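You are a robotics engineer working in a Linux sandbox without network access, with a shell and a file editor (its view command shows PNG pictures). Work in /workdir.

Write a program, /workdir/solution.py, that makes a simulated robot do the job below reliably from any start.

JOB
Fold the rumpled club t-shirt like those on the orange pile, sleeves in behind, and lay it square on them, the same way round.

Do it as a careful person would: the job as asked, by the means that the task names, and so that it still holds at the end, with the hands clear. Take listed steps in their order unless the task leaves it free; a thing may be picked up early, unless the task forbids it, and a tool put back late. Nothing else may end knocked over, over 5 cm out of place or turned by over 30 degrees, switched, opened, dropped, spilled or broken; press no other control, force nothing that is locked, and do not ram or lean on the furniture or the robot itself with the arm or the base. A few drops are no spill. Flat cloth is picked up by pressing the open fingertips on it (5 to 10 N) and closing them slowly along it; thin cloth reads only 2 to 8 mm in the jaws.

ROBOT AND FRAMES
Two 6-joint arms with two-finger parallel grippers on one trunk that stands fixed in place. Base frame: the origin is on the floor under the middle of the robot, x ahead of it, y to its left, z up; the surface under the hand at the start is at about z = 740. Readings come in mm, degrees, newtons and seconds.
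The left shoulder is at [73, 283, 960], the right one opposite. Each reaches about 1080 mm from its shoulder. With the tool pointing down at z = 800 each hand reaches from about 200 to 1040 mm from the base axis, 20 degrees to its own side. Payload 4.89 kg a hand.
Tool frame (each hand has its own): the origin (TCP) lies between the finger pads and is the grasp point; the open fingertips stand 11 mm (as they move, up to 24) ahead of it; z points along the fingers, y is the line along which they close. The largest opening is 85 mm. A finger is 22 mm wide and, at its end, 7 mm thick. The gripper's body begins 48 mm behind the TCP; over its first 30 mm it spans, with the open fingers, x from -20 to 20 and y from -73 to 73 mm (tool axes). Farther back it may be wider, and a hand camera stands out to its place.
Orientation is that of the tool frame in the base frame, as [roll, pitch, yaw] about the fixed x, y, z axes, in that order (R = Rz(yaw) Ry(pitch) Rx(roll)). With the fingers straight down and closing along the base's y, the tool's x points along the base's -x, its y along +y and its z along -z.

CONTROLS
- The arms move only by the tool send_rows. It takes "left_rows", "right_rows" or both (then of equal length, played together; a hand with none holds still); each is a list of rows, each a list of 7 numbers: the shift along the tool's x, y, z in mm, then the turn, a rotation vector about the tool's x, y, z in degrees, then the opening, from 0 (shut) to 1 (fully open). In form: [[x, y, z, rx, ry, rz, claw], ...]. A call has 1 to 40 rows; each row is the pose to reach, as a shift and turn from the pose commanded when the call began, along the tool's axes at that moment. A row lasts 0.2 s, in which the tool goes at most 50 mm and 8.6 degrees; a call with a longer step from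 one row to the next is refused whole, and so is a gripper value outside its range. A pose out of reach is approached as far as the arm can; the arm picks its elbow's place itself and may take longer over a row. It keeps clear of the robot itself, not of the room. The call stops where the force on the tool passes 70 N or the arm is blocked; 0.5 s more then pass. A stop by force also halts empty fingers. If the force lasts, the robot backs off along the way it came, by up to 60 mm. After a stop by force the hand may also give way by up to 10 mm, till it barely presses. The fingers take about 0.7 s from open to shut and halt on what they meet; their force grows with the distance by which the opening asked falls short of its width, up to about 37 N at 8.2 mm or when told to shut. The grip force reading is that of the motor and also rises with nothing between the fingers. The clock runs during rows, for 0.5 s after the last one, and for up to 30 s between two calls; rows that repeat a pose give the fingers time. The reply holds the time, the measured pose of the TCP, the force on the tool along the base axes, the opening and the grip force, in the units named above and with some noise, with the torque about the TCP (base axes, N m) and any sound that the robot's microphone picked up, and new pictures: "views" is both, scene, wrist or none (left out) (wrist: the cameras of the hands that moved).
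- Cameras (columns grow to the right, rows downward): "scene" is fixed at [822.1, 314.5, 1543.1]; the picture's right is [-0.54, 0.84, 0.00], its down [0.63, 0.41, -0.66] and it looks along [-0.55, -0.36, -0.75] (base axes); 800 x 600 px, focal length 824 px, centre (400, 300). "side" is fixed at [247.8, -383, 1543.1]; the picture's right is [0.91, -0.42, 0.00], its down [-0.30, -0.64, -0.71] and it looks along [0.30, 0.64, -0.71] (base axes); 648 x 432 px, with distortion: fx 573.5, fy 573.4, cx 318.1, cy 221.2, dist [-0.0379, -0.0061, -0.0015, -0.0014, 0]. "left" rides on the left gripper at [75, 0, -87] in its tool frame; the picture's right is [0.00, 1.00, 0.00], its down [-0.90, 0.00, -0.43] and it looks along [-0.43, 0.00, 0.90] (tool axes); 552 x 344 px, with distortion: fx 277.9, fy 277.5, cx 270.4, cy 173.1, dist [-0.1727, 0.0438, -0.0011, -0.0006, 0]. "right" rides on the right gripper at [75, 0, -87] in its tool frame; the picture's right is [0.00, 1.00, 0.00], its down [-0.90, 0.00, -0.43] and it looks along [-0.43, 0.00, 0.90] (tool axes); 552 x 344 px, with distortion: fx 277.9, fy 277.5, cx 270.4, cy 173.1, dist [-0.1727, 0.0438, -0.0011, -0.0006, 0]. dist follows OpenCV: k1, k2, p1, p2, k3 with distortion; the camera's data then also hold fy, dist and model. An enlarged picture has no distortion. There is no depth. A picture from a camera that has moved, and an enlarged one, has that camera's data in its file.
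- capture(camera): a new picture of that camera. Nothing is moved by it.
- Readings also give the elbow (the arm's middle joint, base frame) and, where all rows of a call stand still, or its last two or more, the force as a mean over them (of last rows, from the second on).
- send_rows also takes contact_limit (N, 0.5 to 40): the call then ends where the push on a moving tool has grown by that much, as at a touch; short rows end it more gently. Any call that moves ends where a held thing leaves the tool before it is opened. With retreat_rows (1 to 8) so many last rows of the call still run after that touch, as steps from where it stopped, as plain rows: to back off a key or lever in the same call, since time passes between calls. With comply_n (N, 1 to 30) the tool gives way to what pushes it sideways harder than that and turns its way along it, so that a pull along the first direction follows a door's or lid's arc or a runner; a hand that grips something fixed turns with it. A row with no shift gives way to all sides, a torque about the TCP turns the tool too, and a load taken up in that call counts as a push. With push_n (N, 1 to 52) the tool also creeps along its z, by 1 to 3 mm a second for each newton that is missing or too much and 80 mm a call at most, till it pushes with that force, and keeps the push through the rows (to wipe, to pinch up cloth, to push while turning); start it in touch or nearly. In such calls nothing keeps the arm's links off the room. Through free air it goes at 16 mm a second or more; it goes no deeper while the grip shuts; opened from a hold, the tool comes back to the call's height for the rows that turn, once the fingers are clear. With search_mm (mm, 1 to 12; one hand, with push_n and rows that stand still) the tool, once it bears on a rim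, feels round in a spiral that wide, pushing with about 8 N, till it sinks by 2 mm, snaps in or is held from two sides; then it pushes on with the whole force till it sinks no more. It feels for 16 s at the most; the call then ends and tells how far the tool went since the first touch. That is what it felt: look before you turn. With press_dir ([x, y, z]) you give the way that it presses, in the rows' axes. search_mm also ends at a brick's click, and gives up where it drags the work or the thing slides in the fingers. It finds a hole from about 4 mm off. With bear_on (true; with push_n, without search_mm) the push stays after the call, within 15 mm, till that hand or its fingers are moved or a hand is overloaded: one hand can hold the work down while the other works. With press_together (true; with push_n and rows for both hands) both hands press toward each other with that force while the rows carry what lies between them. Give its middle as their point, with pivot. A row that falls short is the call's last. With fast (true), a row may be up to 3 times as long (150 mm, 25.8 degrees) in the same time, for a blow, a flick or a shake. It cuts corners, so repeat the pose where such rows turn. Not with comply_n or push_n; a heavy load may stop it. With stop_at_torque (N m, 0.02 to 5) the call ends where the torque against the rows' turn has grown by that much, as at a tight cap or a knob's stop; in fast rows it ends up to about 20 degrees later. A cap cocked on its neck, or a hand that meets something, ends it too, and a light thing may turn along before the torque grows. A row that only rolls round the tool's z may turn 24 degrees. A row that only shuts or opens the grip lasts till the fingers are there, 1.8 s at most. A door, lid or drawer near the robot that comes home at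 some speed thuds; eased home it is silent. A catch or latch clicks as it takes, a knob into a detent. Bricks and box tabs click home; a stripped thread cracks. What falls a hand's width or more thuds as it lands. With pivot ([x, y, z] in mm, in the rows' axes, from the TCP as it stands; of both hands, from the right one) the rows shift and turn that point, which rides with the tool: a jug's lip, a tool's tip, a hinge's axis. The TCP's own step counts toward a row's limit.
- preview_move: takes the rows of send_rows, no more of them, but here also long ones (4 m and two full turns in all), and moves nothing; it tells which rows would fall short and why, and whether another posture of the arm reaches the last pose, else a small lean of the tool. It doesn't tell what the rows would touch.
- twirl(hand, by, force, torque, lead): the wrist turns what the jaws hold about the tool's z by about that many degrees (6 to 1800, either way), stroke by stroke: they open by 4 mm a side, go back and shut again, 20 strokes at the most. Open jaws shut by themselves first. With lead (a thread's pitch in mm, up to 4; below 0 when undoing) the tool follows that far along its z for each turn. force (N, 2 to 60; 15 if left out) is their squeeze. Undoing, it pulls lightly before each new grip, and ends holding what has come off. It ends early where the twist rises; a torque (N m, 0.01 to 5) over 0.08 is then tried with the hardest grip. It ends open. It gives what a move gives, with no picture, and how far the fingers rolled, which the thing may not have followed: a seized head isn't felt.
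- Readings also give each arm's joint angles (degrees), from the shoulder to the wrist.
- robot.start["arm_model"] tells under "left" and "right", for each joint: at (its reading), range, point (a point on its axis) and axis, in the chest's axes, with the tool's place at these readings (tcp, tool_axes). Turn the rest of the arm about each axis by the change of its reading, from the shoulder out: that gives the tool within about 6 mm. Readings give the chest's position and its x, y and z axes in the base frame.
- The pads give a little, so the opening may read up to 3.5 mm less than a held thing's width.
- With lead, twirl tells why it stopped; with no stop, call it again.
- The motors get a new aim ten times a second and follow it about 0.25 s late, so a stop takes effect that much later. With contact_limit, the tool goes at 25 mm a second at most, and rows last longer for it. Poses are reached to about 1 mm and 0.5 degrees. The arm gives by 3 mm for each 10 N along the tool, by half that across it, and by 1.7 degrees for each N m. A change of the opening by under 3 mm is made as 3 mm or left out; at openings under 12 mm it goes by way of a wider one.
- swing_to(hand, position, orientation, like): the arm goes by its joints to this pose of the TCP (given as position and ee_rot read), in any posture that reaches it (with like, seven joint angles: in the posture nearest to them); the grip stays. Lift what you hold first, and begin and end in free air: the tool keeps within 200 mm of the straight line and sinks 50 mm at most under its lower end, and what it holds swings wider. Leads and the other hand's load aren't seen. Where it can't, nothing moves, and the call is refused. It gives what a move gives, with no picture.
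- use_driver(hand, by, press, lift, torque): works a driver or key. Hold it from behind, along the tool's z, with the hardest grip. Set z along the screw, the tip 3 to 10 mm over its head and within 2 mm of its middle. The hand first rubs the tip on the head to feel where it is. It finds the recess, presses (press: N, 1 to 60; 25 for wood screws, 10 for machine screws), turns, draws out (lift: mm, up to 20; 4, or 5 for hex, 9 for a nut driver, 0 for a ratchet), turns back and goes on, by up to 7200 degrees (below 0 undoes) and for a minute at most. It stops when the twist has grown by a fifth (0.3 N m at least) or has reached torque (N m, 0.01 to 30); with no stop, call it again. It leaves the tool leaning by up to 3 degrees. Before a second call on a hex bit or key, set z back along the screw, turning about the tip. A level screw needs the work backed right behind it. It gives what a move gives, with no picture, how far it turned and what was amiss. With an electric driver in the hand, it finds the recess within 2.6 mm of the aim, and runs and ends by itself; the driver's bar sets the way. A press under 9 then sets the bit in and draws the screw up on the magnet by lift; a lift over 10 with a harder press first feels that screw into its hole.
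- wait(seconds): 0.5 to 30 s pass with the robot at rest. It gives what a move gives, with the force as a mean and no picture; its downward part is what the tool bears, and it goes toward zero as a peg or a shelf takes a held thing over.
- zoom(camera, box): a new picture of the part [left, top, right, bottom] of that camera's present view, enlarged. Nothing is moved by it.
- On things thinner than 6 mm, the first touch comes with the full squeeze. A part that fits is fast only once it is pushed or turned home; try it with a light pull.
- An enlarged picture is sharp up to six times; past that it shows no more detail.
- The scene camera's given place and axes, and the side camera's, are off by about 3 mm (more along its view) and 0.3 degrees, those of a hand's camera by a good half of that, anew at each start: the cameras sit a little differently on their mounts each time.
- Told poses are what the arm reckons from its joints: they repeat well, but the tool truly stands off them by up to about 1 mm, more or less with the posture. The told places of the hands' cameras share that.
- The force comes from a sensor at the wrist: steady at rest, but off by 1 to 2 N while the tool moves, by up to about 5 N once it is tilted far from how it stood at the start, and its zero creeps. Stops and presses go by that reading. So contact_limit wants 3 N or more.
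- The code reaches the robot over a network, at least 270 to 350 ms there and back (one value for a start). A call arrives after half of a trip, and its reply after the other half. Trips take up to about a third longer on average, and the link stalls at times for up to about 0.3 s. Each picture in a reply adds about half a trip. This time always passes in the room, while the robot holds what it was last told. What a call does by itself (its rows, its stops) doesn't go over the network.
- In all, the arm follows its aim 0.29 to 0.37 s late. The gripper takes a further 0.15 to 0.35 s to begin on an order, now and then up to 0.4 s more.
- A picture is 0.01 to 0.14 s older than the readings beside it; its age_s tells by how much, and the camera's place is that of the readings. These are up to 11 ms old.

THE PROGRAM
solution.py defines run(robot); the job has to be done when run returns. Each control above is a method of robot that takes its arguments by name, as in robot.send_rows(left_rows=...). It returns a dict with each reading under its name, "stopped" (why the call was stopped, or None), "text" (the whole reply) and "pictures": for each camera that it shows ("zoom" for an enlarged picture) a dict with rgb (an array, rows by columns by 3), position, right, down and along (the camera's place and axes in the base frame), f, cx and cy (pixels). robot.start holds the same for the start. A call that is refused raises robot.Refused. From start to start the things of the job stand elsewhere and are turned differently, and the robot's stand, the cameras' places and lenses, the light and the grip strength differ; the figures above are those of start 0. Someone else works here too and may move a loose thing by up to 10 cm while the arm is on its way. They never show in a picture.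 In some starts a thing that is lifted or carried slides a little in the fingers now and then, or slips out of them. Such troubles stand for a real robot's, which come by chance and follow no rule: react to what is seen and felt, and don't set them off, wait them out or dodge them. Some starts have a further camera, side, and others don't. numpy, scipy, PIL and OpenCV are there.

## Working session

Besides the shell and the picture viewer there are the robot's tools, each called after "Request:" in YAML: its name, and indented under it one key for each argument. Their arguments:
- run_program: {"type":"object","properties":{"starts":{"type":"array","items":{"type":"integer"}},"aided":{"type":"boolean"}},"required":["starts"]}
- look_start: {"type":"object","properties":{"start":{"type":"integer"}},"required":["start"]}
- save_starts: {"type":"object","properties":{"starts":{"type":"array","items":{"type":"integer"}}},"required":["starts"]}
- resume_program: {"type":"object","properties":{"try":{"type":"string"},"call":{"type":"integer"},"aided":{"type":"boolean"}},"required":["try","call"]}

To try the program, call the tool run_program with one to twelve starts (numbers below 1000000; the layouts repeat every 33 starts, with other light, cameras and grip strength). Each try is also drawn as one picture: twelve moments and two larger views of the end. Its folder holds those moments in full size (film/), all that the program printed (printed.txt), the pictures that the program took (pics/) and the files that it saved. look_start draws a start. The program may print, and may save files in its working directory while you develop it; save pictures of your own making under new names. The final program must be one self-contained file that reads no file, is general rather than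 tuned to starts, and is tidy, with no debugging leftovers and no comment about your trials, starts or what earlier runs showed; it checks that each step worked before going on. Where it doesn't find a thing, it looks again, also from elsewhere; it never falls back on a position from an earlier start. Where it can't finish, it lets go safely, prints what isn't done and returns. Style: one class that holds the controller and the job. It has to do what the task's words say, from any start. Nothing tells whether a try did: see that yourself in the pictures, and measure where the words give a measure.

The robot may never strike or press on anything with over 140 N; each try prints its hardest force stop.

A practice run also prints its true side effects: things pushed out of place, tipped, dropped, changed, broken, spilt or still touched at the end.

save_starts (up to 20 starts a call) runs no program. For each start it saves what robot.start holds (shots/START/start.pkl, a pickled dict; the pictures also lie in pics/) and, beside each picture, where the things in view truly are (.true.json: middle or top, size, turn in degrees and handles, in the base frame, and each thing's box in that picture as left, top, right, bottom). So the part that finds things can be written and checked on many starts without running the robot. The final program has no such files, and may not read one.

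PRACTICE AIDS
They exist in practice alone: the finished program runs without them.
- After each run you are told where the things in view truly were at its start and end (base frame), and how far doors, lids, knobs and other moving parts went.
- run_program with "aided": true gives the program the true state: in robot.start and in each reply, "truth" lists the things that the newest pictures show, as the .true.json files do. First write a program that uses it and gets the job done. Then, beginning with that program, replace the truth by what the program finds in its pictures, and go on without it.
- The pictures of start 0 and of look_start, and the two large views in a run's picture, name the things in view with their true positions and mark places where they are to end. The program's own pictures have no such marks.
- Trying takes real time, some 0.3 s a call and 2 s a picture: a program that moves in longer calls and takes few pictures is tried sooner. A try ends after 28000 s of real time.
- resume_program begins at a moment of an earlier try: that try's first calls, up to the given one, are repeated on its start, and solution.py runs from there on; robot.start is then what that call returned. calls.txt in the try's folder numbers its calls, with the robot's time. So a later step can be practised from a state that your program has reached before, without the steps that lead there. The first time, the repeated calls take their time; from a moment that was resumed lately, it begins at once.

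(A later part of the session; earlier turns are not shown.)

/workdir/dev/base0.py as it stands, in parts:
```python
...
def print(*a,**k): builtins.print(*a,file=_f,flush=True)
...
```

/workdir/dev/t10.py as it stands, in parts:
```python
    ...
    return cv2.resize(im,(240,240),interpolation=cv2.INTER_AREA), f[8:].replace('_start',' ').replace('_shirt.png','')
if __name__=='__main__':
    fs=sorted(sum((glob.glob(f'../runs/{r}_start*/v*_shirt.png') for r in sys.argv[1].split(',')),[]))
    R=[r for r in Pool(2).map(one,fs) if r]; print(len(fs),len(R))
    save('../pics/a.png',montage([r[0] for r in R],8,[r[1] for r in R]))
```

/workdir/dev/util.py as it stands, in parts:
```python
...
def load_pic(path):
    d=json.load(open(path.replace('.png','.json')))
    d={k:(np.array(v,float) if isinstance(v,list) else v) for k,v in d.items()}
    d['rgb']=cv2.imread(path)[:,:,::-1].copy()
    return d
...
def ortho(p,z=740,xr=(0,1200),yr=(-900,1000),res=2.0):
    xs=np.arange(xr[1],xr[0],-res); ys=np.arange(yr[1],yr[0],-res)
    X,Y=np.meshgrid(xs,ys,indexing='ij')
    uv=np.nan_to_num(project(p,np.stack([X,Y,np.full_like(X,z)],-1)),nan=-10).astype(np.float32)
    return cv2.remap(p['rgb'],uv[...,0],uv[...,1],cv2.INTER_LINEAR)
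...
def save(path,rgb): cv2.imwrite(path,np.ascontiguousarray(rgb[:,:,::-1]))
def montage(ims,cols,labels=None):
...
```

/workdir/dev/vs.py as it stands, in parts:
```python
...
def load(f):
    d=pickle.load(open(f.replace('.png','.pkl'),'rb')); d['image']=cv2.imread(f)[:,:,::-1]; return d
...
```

View /workdir/runs/020_start25/film.png

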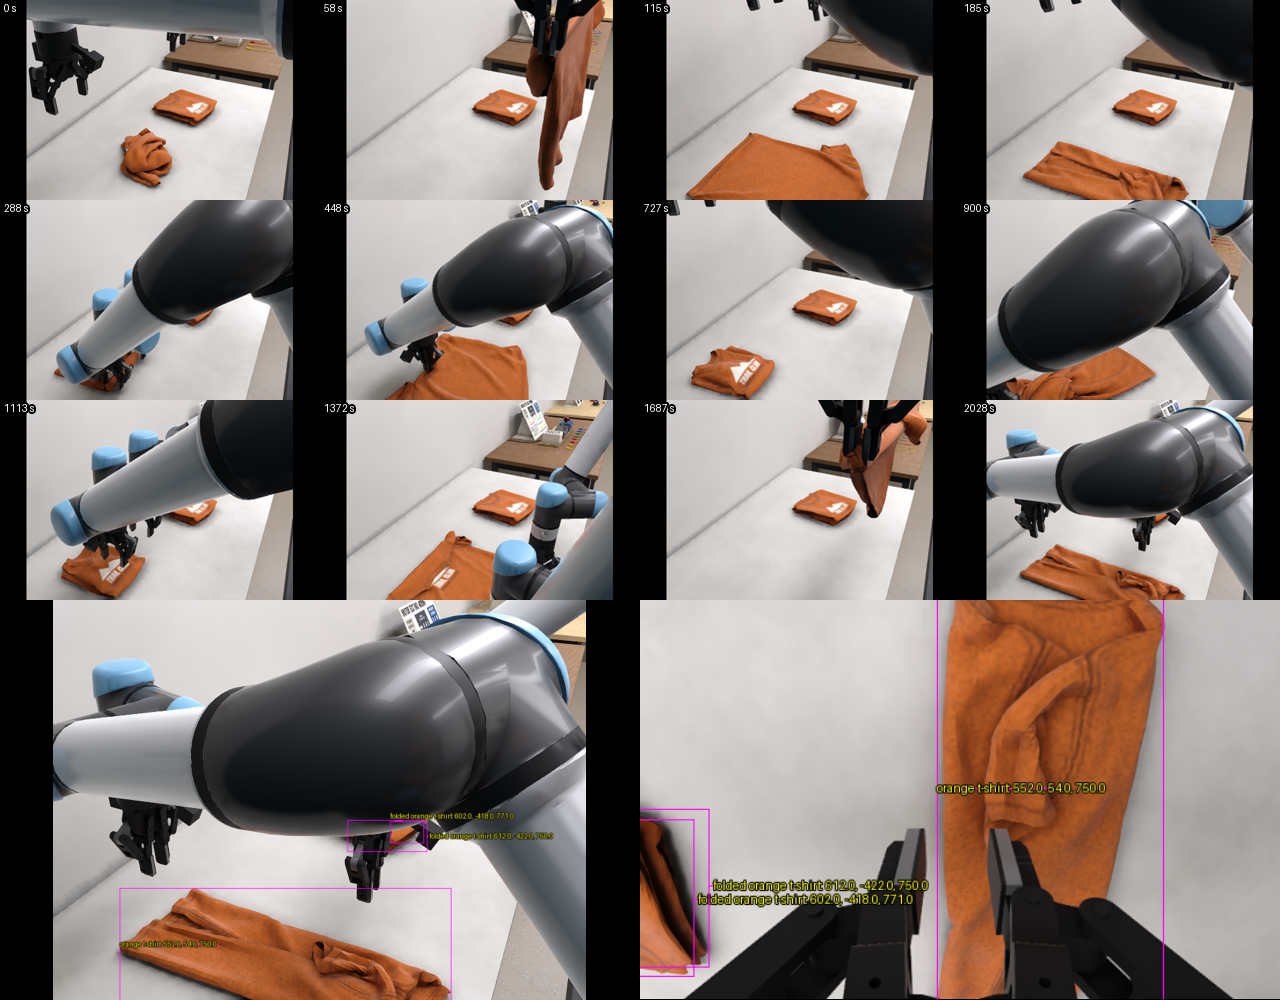

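```bash
cd /workdir/runs; for k in 25 26; do echo == $k; awk '{c=substr($4,1,1); printf "%s%s", (NR%50==1? "\n" NR ":" int($2) "s ":""), c}' 020_start$k/calls.txt | head -9; echo; done; sed -n 170,205p 020_start25/calls.txt | tr '\n' ';'; cat ../dev/mock.py
```

```text
== 25

1:1s spszzpszzzzzpszzzzzzzzzzpszpszpszzzzzzzzppspsssspp
51:50s spsppspsspspszzzzzzpszzzzzzpppspssssppspsppsspspsz
101:115s zzzzzpszzzzzzppspsssspsspspszzzzzzzzzppspsssspssps
151:180s pszzzzzzzzzpspssspsspspszzzzzzzzpspsssspspspszzzzz
201:243s zzzpspsssspspspszzzzzzzzpspsssspspspszzzzzzzzppppp
251:307s spssspppspsppspsspspszzzzzzpszzzppspsssppspsppspss
301:378s pspszzzzzzpszzzzzzppspssssppspsppspsspspszzzzzzzzz
351:436s zzpspsssspsspspszzzzzzpszzzzzzpppspssssppspsppssps

== 26

1:1s spszzpszzzzzpszzzzzzzzzzpszpszpszzzzzzzzppspssspps
51:50s psppspsspspszzzzzzpszzzzzzpppspssssppspsppsspspszz
101:118s zzzzpszzzzzzpppspssssppspsppsspspszzzzzzzzzzzppsps
151:177s ssspsspspszzzzzzzzzppspsssspsspspszzzzzzzzzpspsssp
201:253s sspspszzzzzzzzpspsssspspspszzzzzzzzpspsssspspspszz
251:318s zzzzzzpspsssspspspszzzzzzzzpppppspssspppspsppspssp
301:384s spszzzzzzpszzzpppspsssspppspsppsspspszzzzzzpszzzzp
351:447s pspsssppspsppspsspspszzzzzzpszzzzzzppspssssppspspp

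170 208.5 s send_rows;171 208.8 s preview_move;172 210.7 s send_rows;173 211.0 s preview_move;174 214.7 s send_rows;175 215.0 s zoom;176 215.5 s zoom;177 215.9 s zoom;178 216.4 s zoom;179 216.9 s zoom;180 217.3 s zoom;181 217.8 s zoom;182 218.3 s zoom;183 218.8 s preview_move;184 223.0 s send_rows;185 223.3 s preview_move;186 224.5 s send_rows;187 227.8 s send_rows;188 231.0 s send_rows;189 232.7 s send_rows;190 233.1 s preview_move;191 234.5 s send_rows;192 234.8 s preview_move;193 238.1 s send_rows;194 238.4 s preview_move;195 241.1 s send_rows;196 241.4 s zoom;197 241.8 s zoom;198 242.3 s zoom;199 242.8 s zoom;200 243.2 s zoom;201 243.7 s zoom;202 244.2 s zoom;203 244.7 s zoom;204 245.2 s preview_move;205 249.5 s send_rows;import sys,traceback
from util import *
from main import *
import main,main_v2,os
LAY=json.load(open('layouts.json'))
NEAR={2:360,8:260,11:260,19:260,4:310,17:310,18:360,15:460}
FLAT=np.array([167j,287+177j,290+225j,392+268j,445+147j,487+56j,474,487-56j,445-147j,392-268j,290-225j,287-177j,-167j])
HEAP=np.array([445+110j,425+85j,430+20j,430-50j,470-108j,500-80j,560-85j,604-62j,590-20j,570+40j,520+85j,475+80j])-(500-5j)
class Mock:
    class Refused(Exception): pass
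    def __init__(s,k):
        s.start=pickle.load(open(f'../shots/{k}/start.pkl','rb')); L=LAY[str(k)]; s.k=k
        s.near=NEAR.get(k,210); s.left=L['left']; s.pile=complex(*L['pile']); s.pa=turn(L['yaw']+90)
        s.poly=HEAP+complex(*L['heap']); s.logo=None; s.t=0; s.stitch=None
        s.p={h:np.array(s.start[h+'_position'],float) for h in HANDS}; s.R={h:Rotation.from_euler('xyz',s.start[h+'_ee_rot'],degrees=True) for h in HANDS}
        s.c={h:1. for h in HANDS}; s.nz=0; s.awake=0; s.maxlean=0; s.top=781; s.off=0; s.np=0; s.G=main_v2.ShirtFolder(s)
    def send_rows(s,contact_limit=None,push_n=None,fast=False,**rows):
        stopped=None; out={}
        for key,rs in rows.items():
            h=key[:-5]; rs=np.array(rs); assert len(rs)<=40
            if contact_limit==8: rs=rs[:4]; stopped='the push grew by as much as was asked'
            if contact_limit==3.5: rs=rs[:1]*[.3,.3,.3,0,0,0,1]; stopped='the push grew by as much as was asked'
            full=np.vstack([np.zeros(7),rs]); m=3 if fast else 1
            d=np.linalg.norm(np.diff(full[:,:3],axis=0),axis=1).max(); Q=Rotation.from_rotvec(full[:,3:6],degrees=True)
            a=np.degrees((Q[:-1].inv()*Q[1:]).magnitude()).max()
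            assert d<=50*m and a<=8.6*m,(d,a)
            RR=s.R[h]*Q; PP=s.p[h]+s.R[h].apply(full[:,:3])
            cam=(PP+RR.apply([95,0,-80]))[:,2].min()
            if cam<790: print('   camera low',h,round(cam),np.round(PP[-1]))
            s.maxlean=max(s.maxlean,np.degrees(np.arccos(-RR.apply([0,0,1])[:,2].min().clip(-1,1))),np.degrees(np.arccos(-RR.apply([0,0,1])[:,2].max().clip(-1,1))))
            s.p[h]=PP[-1]; s.R[h]=RR[-1]; s.c[h]=rs[-1,6]; n=len(rs)
        s.t+=n*.2+1
        if any(s.c[h]==0 or s.p[h][2]<880 for h in HANDS): s.awake+=n*.2+1
        for h in HANDS:
            out.update({h+'_position':s.p[h].tolist(),h+'_ee_rot':s.R[h].as_euler('xyz',degrees=True).tolist(),h+'_width':max(s.c[h]*85,5 if s.t>3 else 0),h+'_gripper_force':30,h+'_force':[0,0,0]})
        return dict(out,t=s.t,stopped=stopped)
    def preview_move(s,**rows):
        s.t+=.4; s.np+=1; n=len(next(iter(rows.values()))); P={}
        for h in HANDS:
            rs=np.array(rows.get(h+'_rows',np.zeros((n,7)))); assert len(rs)<=40
            assert np.linalg.norm(np.diff(np.vstack([np.zeros(7),rs])[:,:3],axis=0),axis=1).sum()<4000
            RR=s.R[h]*Rotation.from_rotvec(rs[:,3:6],degrees=True); PP=s.p[h]+s.R[h].apply(rs[:,:3]); up=RR.apply([0,0,-1])
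            lean=turn(heading(up[:,0]+1j*up[:,1]))*np.degrees(np.arccos(up[:,2].clip(-1,1)))
            P[h]=np.c_[PP-24*up,np.zeros(n),lean.real,lean.imag,np.zeros(n)]
        return {'text':'every row is in reach' if s.G.gaps(P).min()>30 else 'would fall short: other arm'}
    def zoom(s,camera,box):
        s.nz+=1; s.t+=.5
        R=s.R[camera]; eye=s.p[camera]+R.apply([75,0,-87]); ax=R.apply([[0,1,0],[-.903,0,-.43],[-.43,0,.903]])
        k=552/(box[2]-box[0]); f=270*k; cx=(270-box[0])*k; cy=(173-box[1])*k
        assert box[0]>=0 and box[1]>=0 and box[2]<=552 and box[3]<=344
        def px(pts,z):
            q=(np.c_[pts.real,pts.imag,np.full(len(pts),z)]-eye)@ax.T; q[:,2]=np.maximum(q[:,2],20)
            return np.round(np.c_[f*q[:,0]/q[:,2]+cx,f*q[:,1]/q[:,2]+cy]*16).astype(np.int32)
        im=np.full((347,552,3),(100,92,80),np.uint8); fill=lambda p,z,c:cv2.fillPoly(im,[px(p,z)],c,cv2.LINE_AA,4)
        sq=np.array([1+1j,-1+1j,-1-1j,1-1j]); rect=lambda a,b:sq.real*a+1j*sq.imag*b
        fill(complex(s.near+360,s.left-700)+rect(360,700),740,(180,176,170))
        if s.poly is not None: fill(s.poly,746,(170,78,25))
        if s.logo is not None: fill(s.logo+rect(36,36),750,(220,220,210))
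        if s.stitch is not None: cv2.polylines(im,[px(s.stitch,746)],False,(130,55,20),3,cv2.LINE_AA,4)
        fill(s.pile+s.pa*rect(115,102),781,(170,78,25)); fill(s.pile+s.off+s.pa*rect(115,102),s.top,(170,78,25)); fill(s.pile+s.off+s.pa*(rect(35,55)-60),s.top,(220,220,210))
        return {'pictures':{'zoom':dict(rgb=im,position=eye,right=ax[0],down=ax[1],along=ax[2],f=f,cx=cx,cy=cy)}}
class D(ShirtFolder):
    def ev(s,*a): s.events.append(' '.join(map(str,a)))
    def hang_and_lay(s,length,widest,yaws=None,**k):
        super().hang_and_lay(length,widest,yaws,**k); m=s.robot; e=s.whereabouts+length/2+20
        if yaws: m.poly=e-np.array([0+130j,180+190j,370+190j,380-140j,250-200j,0-130j]); m.logo=None; m.stitch=e-np.array([356+190j,366-140j]); s.ev('toss',round(e.real))
        else: m.poly=e-FLAT; m.stitch=None; s.ev('hem',round(e.real))
    def drag(s,shirt,way,distance):
        super().drag(shirt,way,distance); m=s.robot; m.poly=m.poly+way*distance; s.ev('drag',round(distance))
        if m.stitch is not None: m.stitch=m.stitch+way*distance
    def pinch(s,g): super().pinch(g); s.g=getattr(s,'g',[])+list(g.items())
    def fold_flap(s,flap):
        s.g=[]; super().fold_flap(flap); m=s.robot; l=(m.poly-s.frame.origin)/s.frame.axis
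        for _,g in s.g:
            q=(g.spot-s.frame.origin)/s.frame.axis
            sel=(np.sign(l.imag)==np.sign(q.imag))&((l.real>200)==(q.real>200)); l[sel]=l[sel].real+1j*l[sel].imag.clip(-98,98)
        m.poly=s.frame.origin+s.frame.axis*l; s.ev('flap',''.join(h[0] for h,_ in s.g),round(abs(s.g[-1][1].lean)))
    def fold_in_half(s,shirt,strip):
        super().fold_in_half(shirt,strip); m=s.robot; s.ev('half',round(s.whereabouts.real))
        m.poly=s.whereabouts+strip.axis*np.array([118+97j,-118+97j,-118-97j,118-97j]); m.logo=s.whereabouts+strip.axis*60
    def stack(s,*p,**k):
        super().stack(*p,**k); m=s.robot; m.poly=m.logo=None; s.ev('stack'); m.top=805; m.off=40j if os.environ.get('FAIL') and s.tries['stack']==1 else 0
    def draw_out(s,hand):
        super().draw_out(hand); m=s.robot; m.poly=HEAP+s.whereabouts; m.top=781; m.off=0; m.logo=m.stitch=None; s.ev('draw',hand[0],np.round(s.whereabouts))
    def recover(s):
        s.ev('TROUBLE',sys.exc_info()[1]); s.n=getattr(s,'n',0)+1
        if s.n>1: print(''.join(traceback.format_exc(limit=-2))); raise KeyboardInterrupt
        super().recover()
for k in map(int,sys.argv[1:]):
    m=Mock(k); d=D(m); d.events=[]
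    try: d.work()
    except KeyboardInterrupt: pass
    print(k,'place',np.round(d.place()),'t',round(m.t),'previews',m.np,'lean',round(m.maxlean),d.events,flush=True)
```

View /workdir/runs/020_start30/film.png

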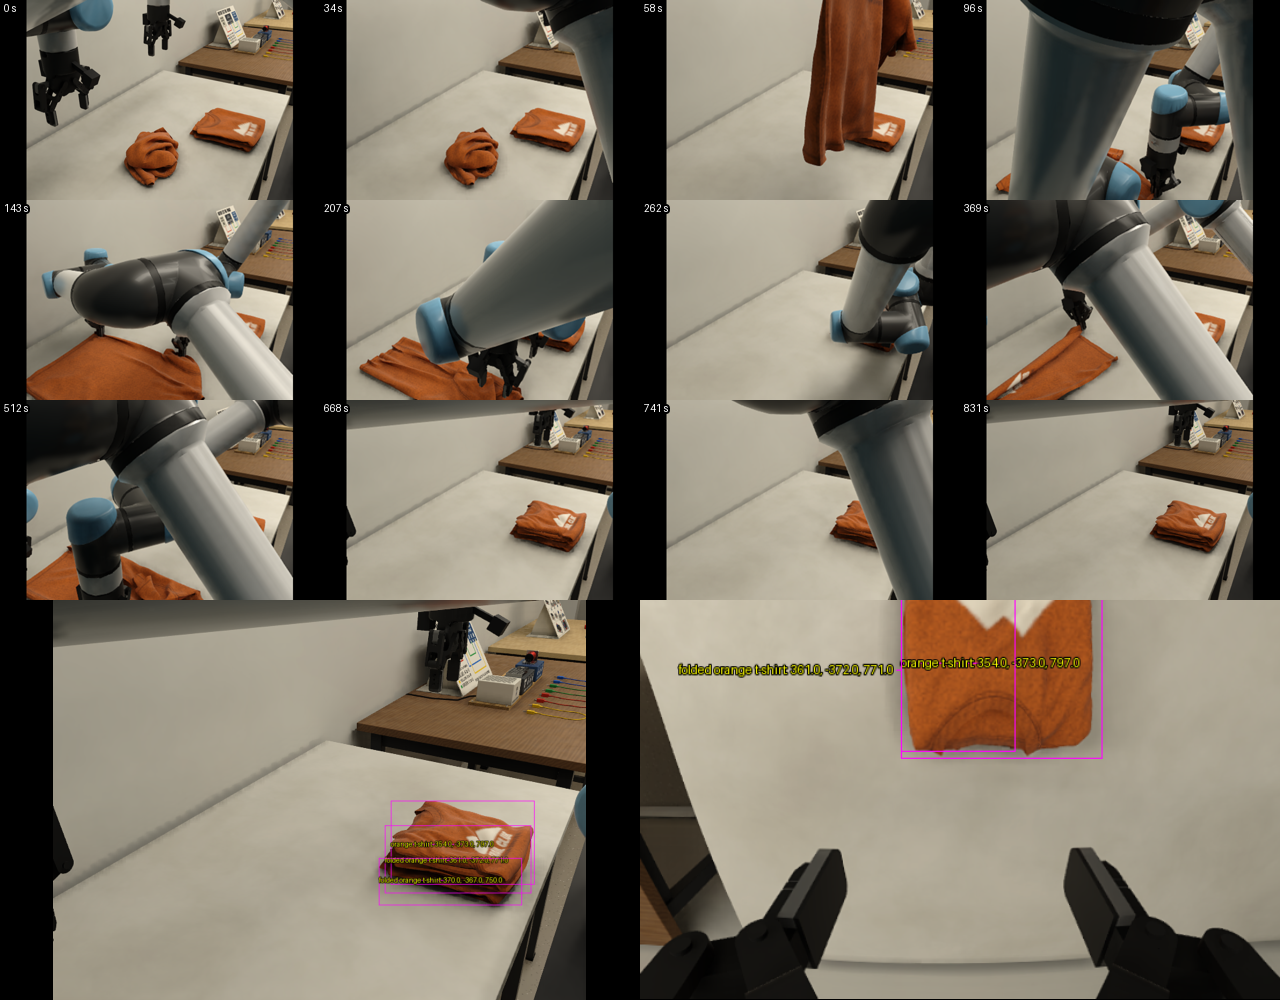

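Request:
save_starts:
  starts: [20,21,22,23,24,25,26,27,28,29,30,31]

```text
shots/20: start.pkl, pics/000_scene.true.json, pics/000_right.true.json, pics/000_left.true.json, pics/000_side.true.json
shots/21: start.pkl, pics/000_scene.true.json, pics/000_right.true.json, pics/000_left.true.json, pics/000_side.true.json
shots/22: start.pkl, pics/000_scene.true.json, pics/000_right.true.json, pics/000_left.true.json, pics/000_side.true.json
shots/23: start.pkl, pics/000_scene.true.json, pics/000_right.true.json, pics/000_left.true.json, pics/000_side.true.json
shots/24: start.pkl, pics/000_scene.true.json, pics/000_right.true.json, pics/000_left.true.json, pics/000_side.true.json
shots/25: start.pkl, pics/000_scene.true.json, pics/000_right.true.json, pics/000_left.true.json, pics/000_side.true.json
shots/26: start.pkl, pics/000_scene.true.json, pics/000_right.true.json, pics/000_left.true.json, pics/000_side.true.json
shots/27: start.pkl, pics/000_scene.true.json, pics/000_right.true.json, pics/000_left.true.json, pics/000_side.true.json
shots/28: start.pkl, pics/000_scene.true.json, pics/000_right.true.json, pics/000_left.true.json, pics/000_side.true.json
shots/29: start.pkl, pics/000_scene.true.json, pics/000_right.true.json, pics/000_left.true.json, pics/000_side.true.json
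shots/30: start.pkl, pics/000_scene.true.json, pics/000_right.true.json, pics/000_left.true.json, pics/000_side.true.json
shots/31: start.pkl, pics/000_scene.true.json, pics/000_right.true.json, pics/000_left.true.json, pics/000_side.true.json
```

```bash
cd /workdir/runs; ls 020_start30/pics | head -8; cat 020_start30/pics/$(ls 020_start30/pics | grep json | sed -n 5p); echo; cat ../dev/util.py; python3 -c "
import json; L=json.load(open('../dev/layouts.json'))
for k,v in L.items(): print(k,v)"
```

```text
000_left.json
000_left.png
000_right.json
000_right.png
000_scene.json
000_scene.png
000_side.json
000_side.png
{"position": [454.7, 259.7, 1401.8], "right": [0.0011, 1.0, 0.0011], "down": [0.98, -0.0013, 0.1989], "along": [0.1989, 0.0009, -0.98], "f": 230.2, "cx": 269.5, "cy": 173.4, "age_s": 0.044}
import numpy as np, cv2, json, pickle, glob, os
def load_pic(path):
    d=json.load(open(path.replace('.png','.json')))
    d={k:(np.array(v,float) if isinstance(v,list) else v) for k,v in d.items()}
    d['rgb']=cv2.imread(path)[:,:,::-1].copy()
    return d
def project(p,P):
    P=np.asarray(P,float)-p['position']
    z=P@p['along']; zz=np.where(z>1,z,np.nan)
    x=P@p['right']/zz; y=P@p['down']/zz
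    if p.get('dist') is not None:
        k1,k2,p1,p2,k3=p['dist']; r2=x*x+y*y
        r2=np.where(r2<2.2,r2,np.nan)
        g=1+k1*r2+k2*r2*r2+k3*r2**3
        x,y=x*g+2*p1*x*y+p2*(r2+2*x*x), y*g+p1*(r2+2*y*y)+2*p2*x*y
    return np.stack([p['f']*x+p['cx'],p.get('fy',p['f'])*y+p['cy']],-1)
def ortho(p,z=740,xr=(0,1200),yr=(-900,1000),res=2.0):
    xs=np.arange(xr[1],xr[0],-res); ys=np.arange(yr[1],yr[0],-res)
    X,Y=np.meshgrid(xs,ys,indexing='ij')
    uv=np.nan_to_num(project(p,np.stack([X,Y,np.full_like(X,z)],-1)),nan=-10).astype(np.float32)
    return cv2.remap(p['rgb'],uv[...,0],uv[...,1],cv2.INTER_LINEAR)
def grid(im,xr=(0,1200),yr=(-900,1000),res=2.0,step=100):
    im=im.copy()
    for x in range(int(np.ceil(xr[0]/step))*step,xr[1]+1,step):
        r=int((xr[1]-x)/res); cv2.line(im,(0,r),(8,r),(0,255,0),1); cv2.putText(im,str(x),(10,r+4),0,0.35,(0,255,0),1)
        for y in range(int(np.ceil(yr[0]/step))*step,yr[1]+1,step):
            cv2.circle(im,(int((yr[1]-y)/res),r),1,(0,160,255),-1)
    for y in range(int(np.ceil(yr[0]/step))*step,yr[1]+1,step):
        c=int((yr[1]-y)/res); cv2.putText(im,str(y),(c-12,im.shape[0]-4),0,0.33,(0,255,0),1)
    return im
def save(path,rgb): cv2.imwrite(path,np.ascontiguousarray(rgb[:,:,::-1]))
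def montage(ims,cols,labels=None):
    h=max(i.shape[0] for i in ims); w=max(i.shape[1] for i in ims)
    rows=(len(ims)+cols-1)//cols
    out=np.zeros((rows*h,cols*w,3),np.uint8)
    for k,im in enumerate(ims):
        r,c=divmod(k,cols); im=np.ascontiguousarray(im).copy()
        if labels is not None: cv2.putText(im,str(labels[k]),(4,16),0,0.5,(0,255,0),1,cv2.LINE_AA)
        out[r*h:r*h+im.shape[0],c*w:c*w+im.shape[1]]=im
    return out
0 {'near': 210, 'left': 656, 'pile': [430.0, -277.0], 'yaw': -68.0, 'heap': [500.0, -5.0], 'key': [529.1, 328.5, 1103.7]}
1 {'near': 204, 'left': 650, 'pile': [477.0, -376.0], 'yaw': -89.0, 'heap': [534.0, 68.0], 'key': [589.8, 267.9, 1045.9]}
2 {'near': 212, 'left': 804, 'pile': [682.0, -155.0], 'yaw': -85.0, 'heap': [665.0, 166.0], 'key': [548.1, 456.1, 1040.1]}
3 {'near': 204, 'left': 548, 'pile': [437.0, -427.0], 'yaw': -98.0, 'heap': [486.0, -82.0], 'key': [606.9, 137.9, 1039.6]}
4 {'near': 306, 'left': 650, 'pile': [527.0, -395.0], 'yaw': -82.0, 'heap': [645.0, 58.0], 'key': [630.0, 282.4, 1002.7]}
5 {'near': 208, 'left': 600, 'pile': [442.0, -366.0], 'yaw': -94.0, 'heap': [471.0, -42.0], 'key': [526.5, 192.3, 1085.4]}
6 {'near': 208, 'left': 648, 'pile': [550.0, -370.0], 'yaw': -80.0, 'heap': [510.0, 107.0], 'key': [529.6, 308.7, 1014.9]}
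7 {'near': 208, 'left': 648, 'pile': [457.0, -344.0], 'yaw': -68.0, 'heap': [518.0, -10.0], 'key': [541.8, 321.2, 1046.6]}
8 {'near': 256, 'left': 598, 'pile': [530.0, -318.0], 'yaw': -100.0, 'heap': [607.0, -55.0], 'key': [535.4, 165.5, 1014.5]}
9 {'near': 204, 'left': 748, 'pile': [559.0, -252.0], 'yaw': -58.0, 'heap': [523.0, 169.0], 'key': [501.5, 450.9, 1062.7]}
10 {'near': 204, 'left': 848, 'pile': [566.0, -214.0], 'yaw': -93.0, 'heap': [630.0, 278.0], 'key': [455.2, 386.6, 1057.5]}
11 {'near': 256, 'left': 602, 'pile': [450.0, -385.0], 'yaw': -97.0, 'heap': [552.0, -52.0], 'key': [536.1, 164.2, 1025.9]}
12 {'near': 206, 'left': 652, 'pile': [541.0, -295.0], 'yaw': -88.0, 'heap': [429.0, 67.0], 'key': [578.5, 276.1, 1106.6]}
13 {'near': 202, 'left': 648, 'pile': [437.0, -286.0], 'yaw': -100.0, 'heap': [495.0, 17.0], 'key': [590.4, 251.2, 1009.7]}
14 {'near': 184, 'left': 748, 'pile': [671.0, -288.0], 'yaw': -95.0, 'heap': [614.0, 192.0], 'key': [532.4, 385.9, 1005.4]}
15 {'near': 196, 'left': 896, 'pile': [696.0, -17.0], 'yaw': -66.0, 'heap': [771.0, 313.0], 'key': [455.8, 469.4, 1063.9]}
16 {'near': 208, 'left': 650, 'pile': [361.0, -287.0], 'yaw': -90.0, 'heap': [542.0, -8.0], 'key': [659.2, 319.4, 1023.7]}
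17 {'near': 312, 'left': 756, 'pile': [504.0, -303.0], 'yaw': -103.0, 'heap': [620.0, 114.0], 'key': [600.8, 428.3, 1015.5]}
18 {'near': 352, 'left': 996, 'pile': [704.0, 29.0], 'yaw': -66.0, 'heap': [640.0, 340.0], 'key': [494.9, 547.7, 1087.2]}
19 {'near': 254, 'left': 596, 'pile': [445.0, -349.0], 'yaw': -107.0, 'heap': [608.0, 35.0], 'key': [621.9, 249.2, 1003.9]}
```

```bash
cd /workdir/dev; ls ../runs/020_start30/pics | sed -n 9,14p; cat > rp.py <<'E'
import sys,re
from util import *
# rp.py run starts cols size [mode shirt|pile] [half]
def charts(run,k):
    out=[]
    for f in sorted(glob.glob(f'../runs/{run}_start{k}/pics/*zoom*.json'),key=lambda f:int(re.match(r'\d+',os.path.basename(f)).group())):
        d=json.load(open(f))
        if d['f']<330: out.append([])
        out[-1].append((f,d))
    return out
def draw(ch,z,half,S,c=None):
    if c is None:
        cs=[]
        for f,d in ch[1:] or ch:
            r=np.array(d['along'])+(276-d['cx'])/d['f']*np.array(d['right'])+(172-d['cy'])/d['f']*np.array(d['down']); e=np.array(d['position'])
            cs.append(e+r*(z-e[2])/r[2])
        c=np.mean(cs,0)
    im=None
    for f,d in ch:
        p=load_pic(f.replace('.json','.png')); o=ortho(p,z,(c[0]-half,c[0]+half),(c[1]-half,c[1]+half),2*half/S)[:S,:S]
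        if im is None: im=o
        else:
            m=cv2.erode((o.sum(2)>0).astype(np.uint8),np.ones((3,3),np.uint8))>0; im[m]=o[m]
    return im,c
if __name__=='__main__':
    a=sys.argv; ims=[];lab=[]; mode=a[5] if len(a)>5 else 'shirt'
    for k in a[2].split(','):
        chs=[c for c in charts(a[1],k) if len(c)>1]
        times=[float(l.split()[1]) for l in open(f'../runs/{a[1]}_start{k}/calls.txt') if 'zoom' in l]
        allc=charts(a[1],k); idx=np.cumsum([0]+[len(c) for c in allc])
        sel=[(c,times[min(i,len(times)-1)]) for c,i in zip(allc,idx) if len(c)>1 and (c[0][1]['position'][2]>1330)==(mode=='shirt')]
        if mode=='end': sel=sel[-1:]
        if mode=='stacks': sel=[s for p,s in zip(sel,sel[1:]) if np.linalg.norm(np.array(p[0][0][1]['position'])-s[0][0][1]['position'])<2 and s[1]-p[1]<4 and s[1]>60]
        for c,t in sel:
            im,ce=draw(c,746 if mode=='shirt' else 795,int(a[6]) if len(a)>6 else 380,int(a[4])); ims.append(im); lab.append(f'{k} {t:.0f}s {ce[0]:.0f},{ce[1]:.0f}')
    save('../pics/a.png',montage(ims,int(a[3]),lab))
E
python3 rp.py 020 20,21,22,23,24,27,28,29,30,31 5 380 stacks 180; cp ../pics/a.png ../pics/b.png; python3 rp.py 020 27,29,30,31 8 245 shirt 350
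```

```text
004_zoom.json
004_zoom.png
005_zoom.json
005_zoom.png
009_zoom.json
009_zoom.png
```

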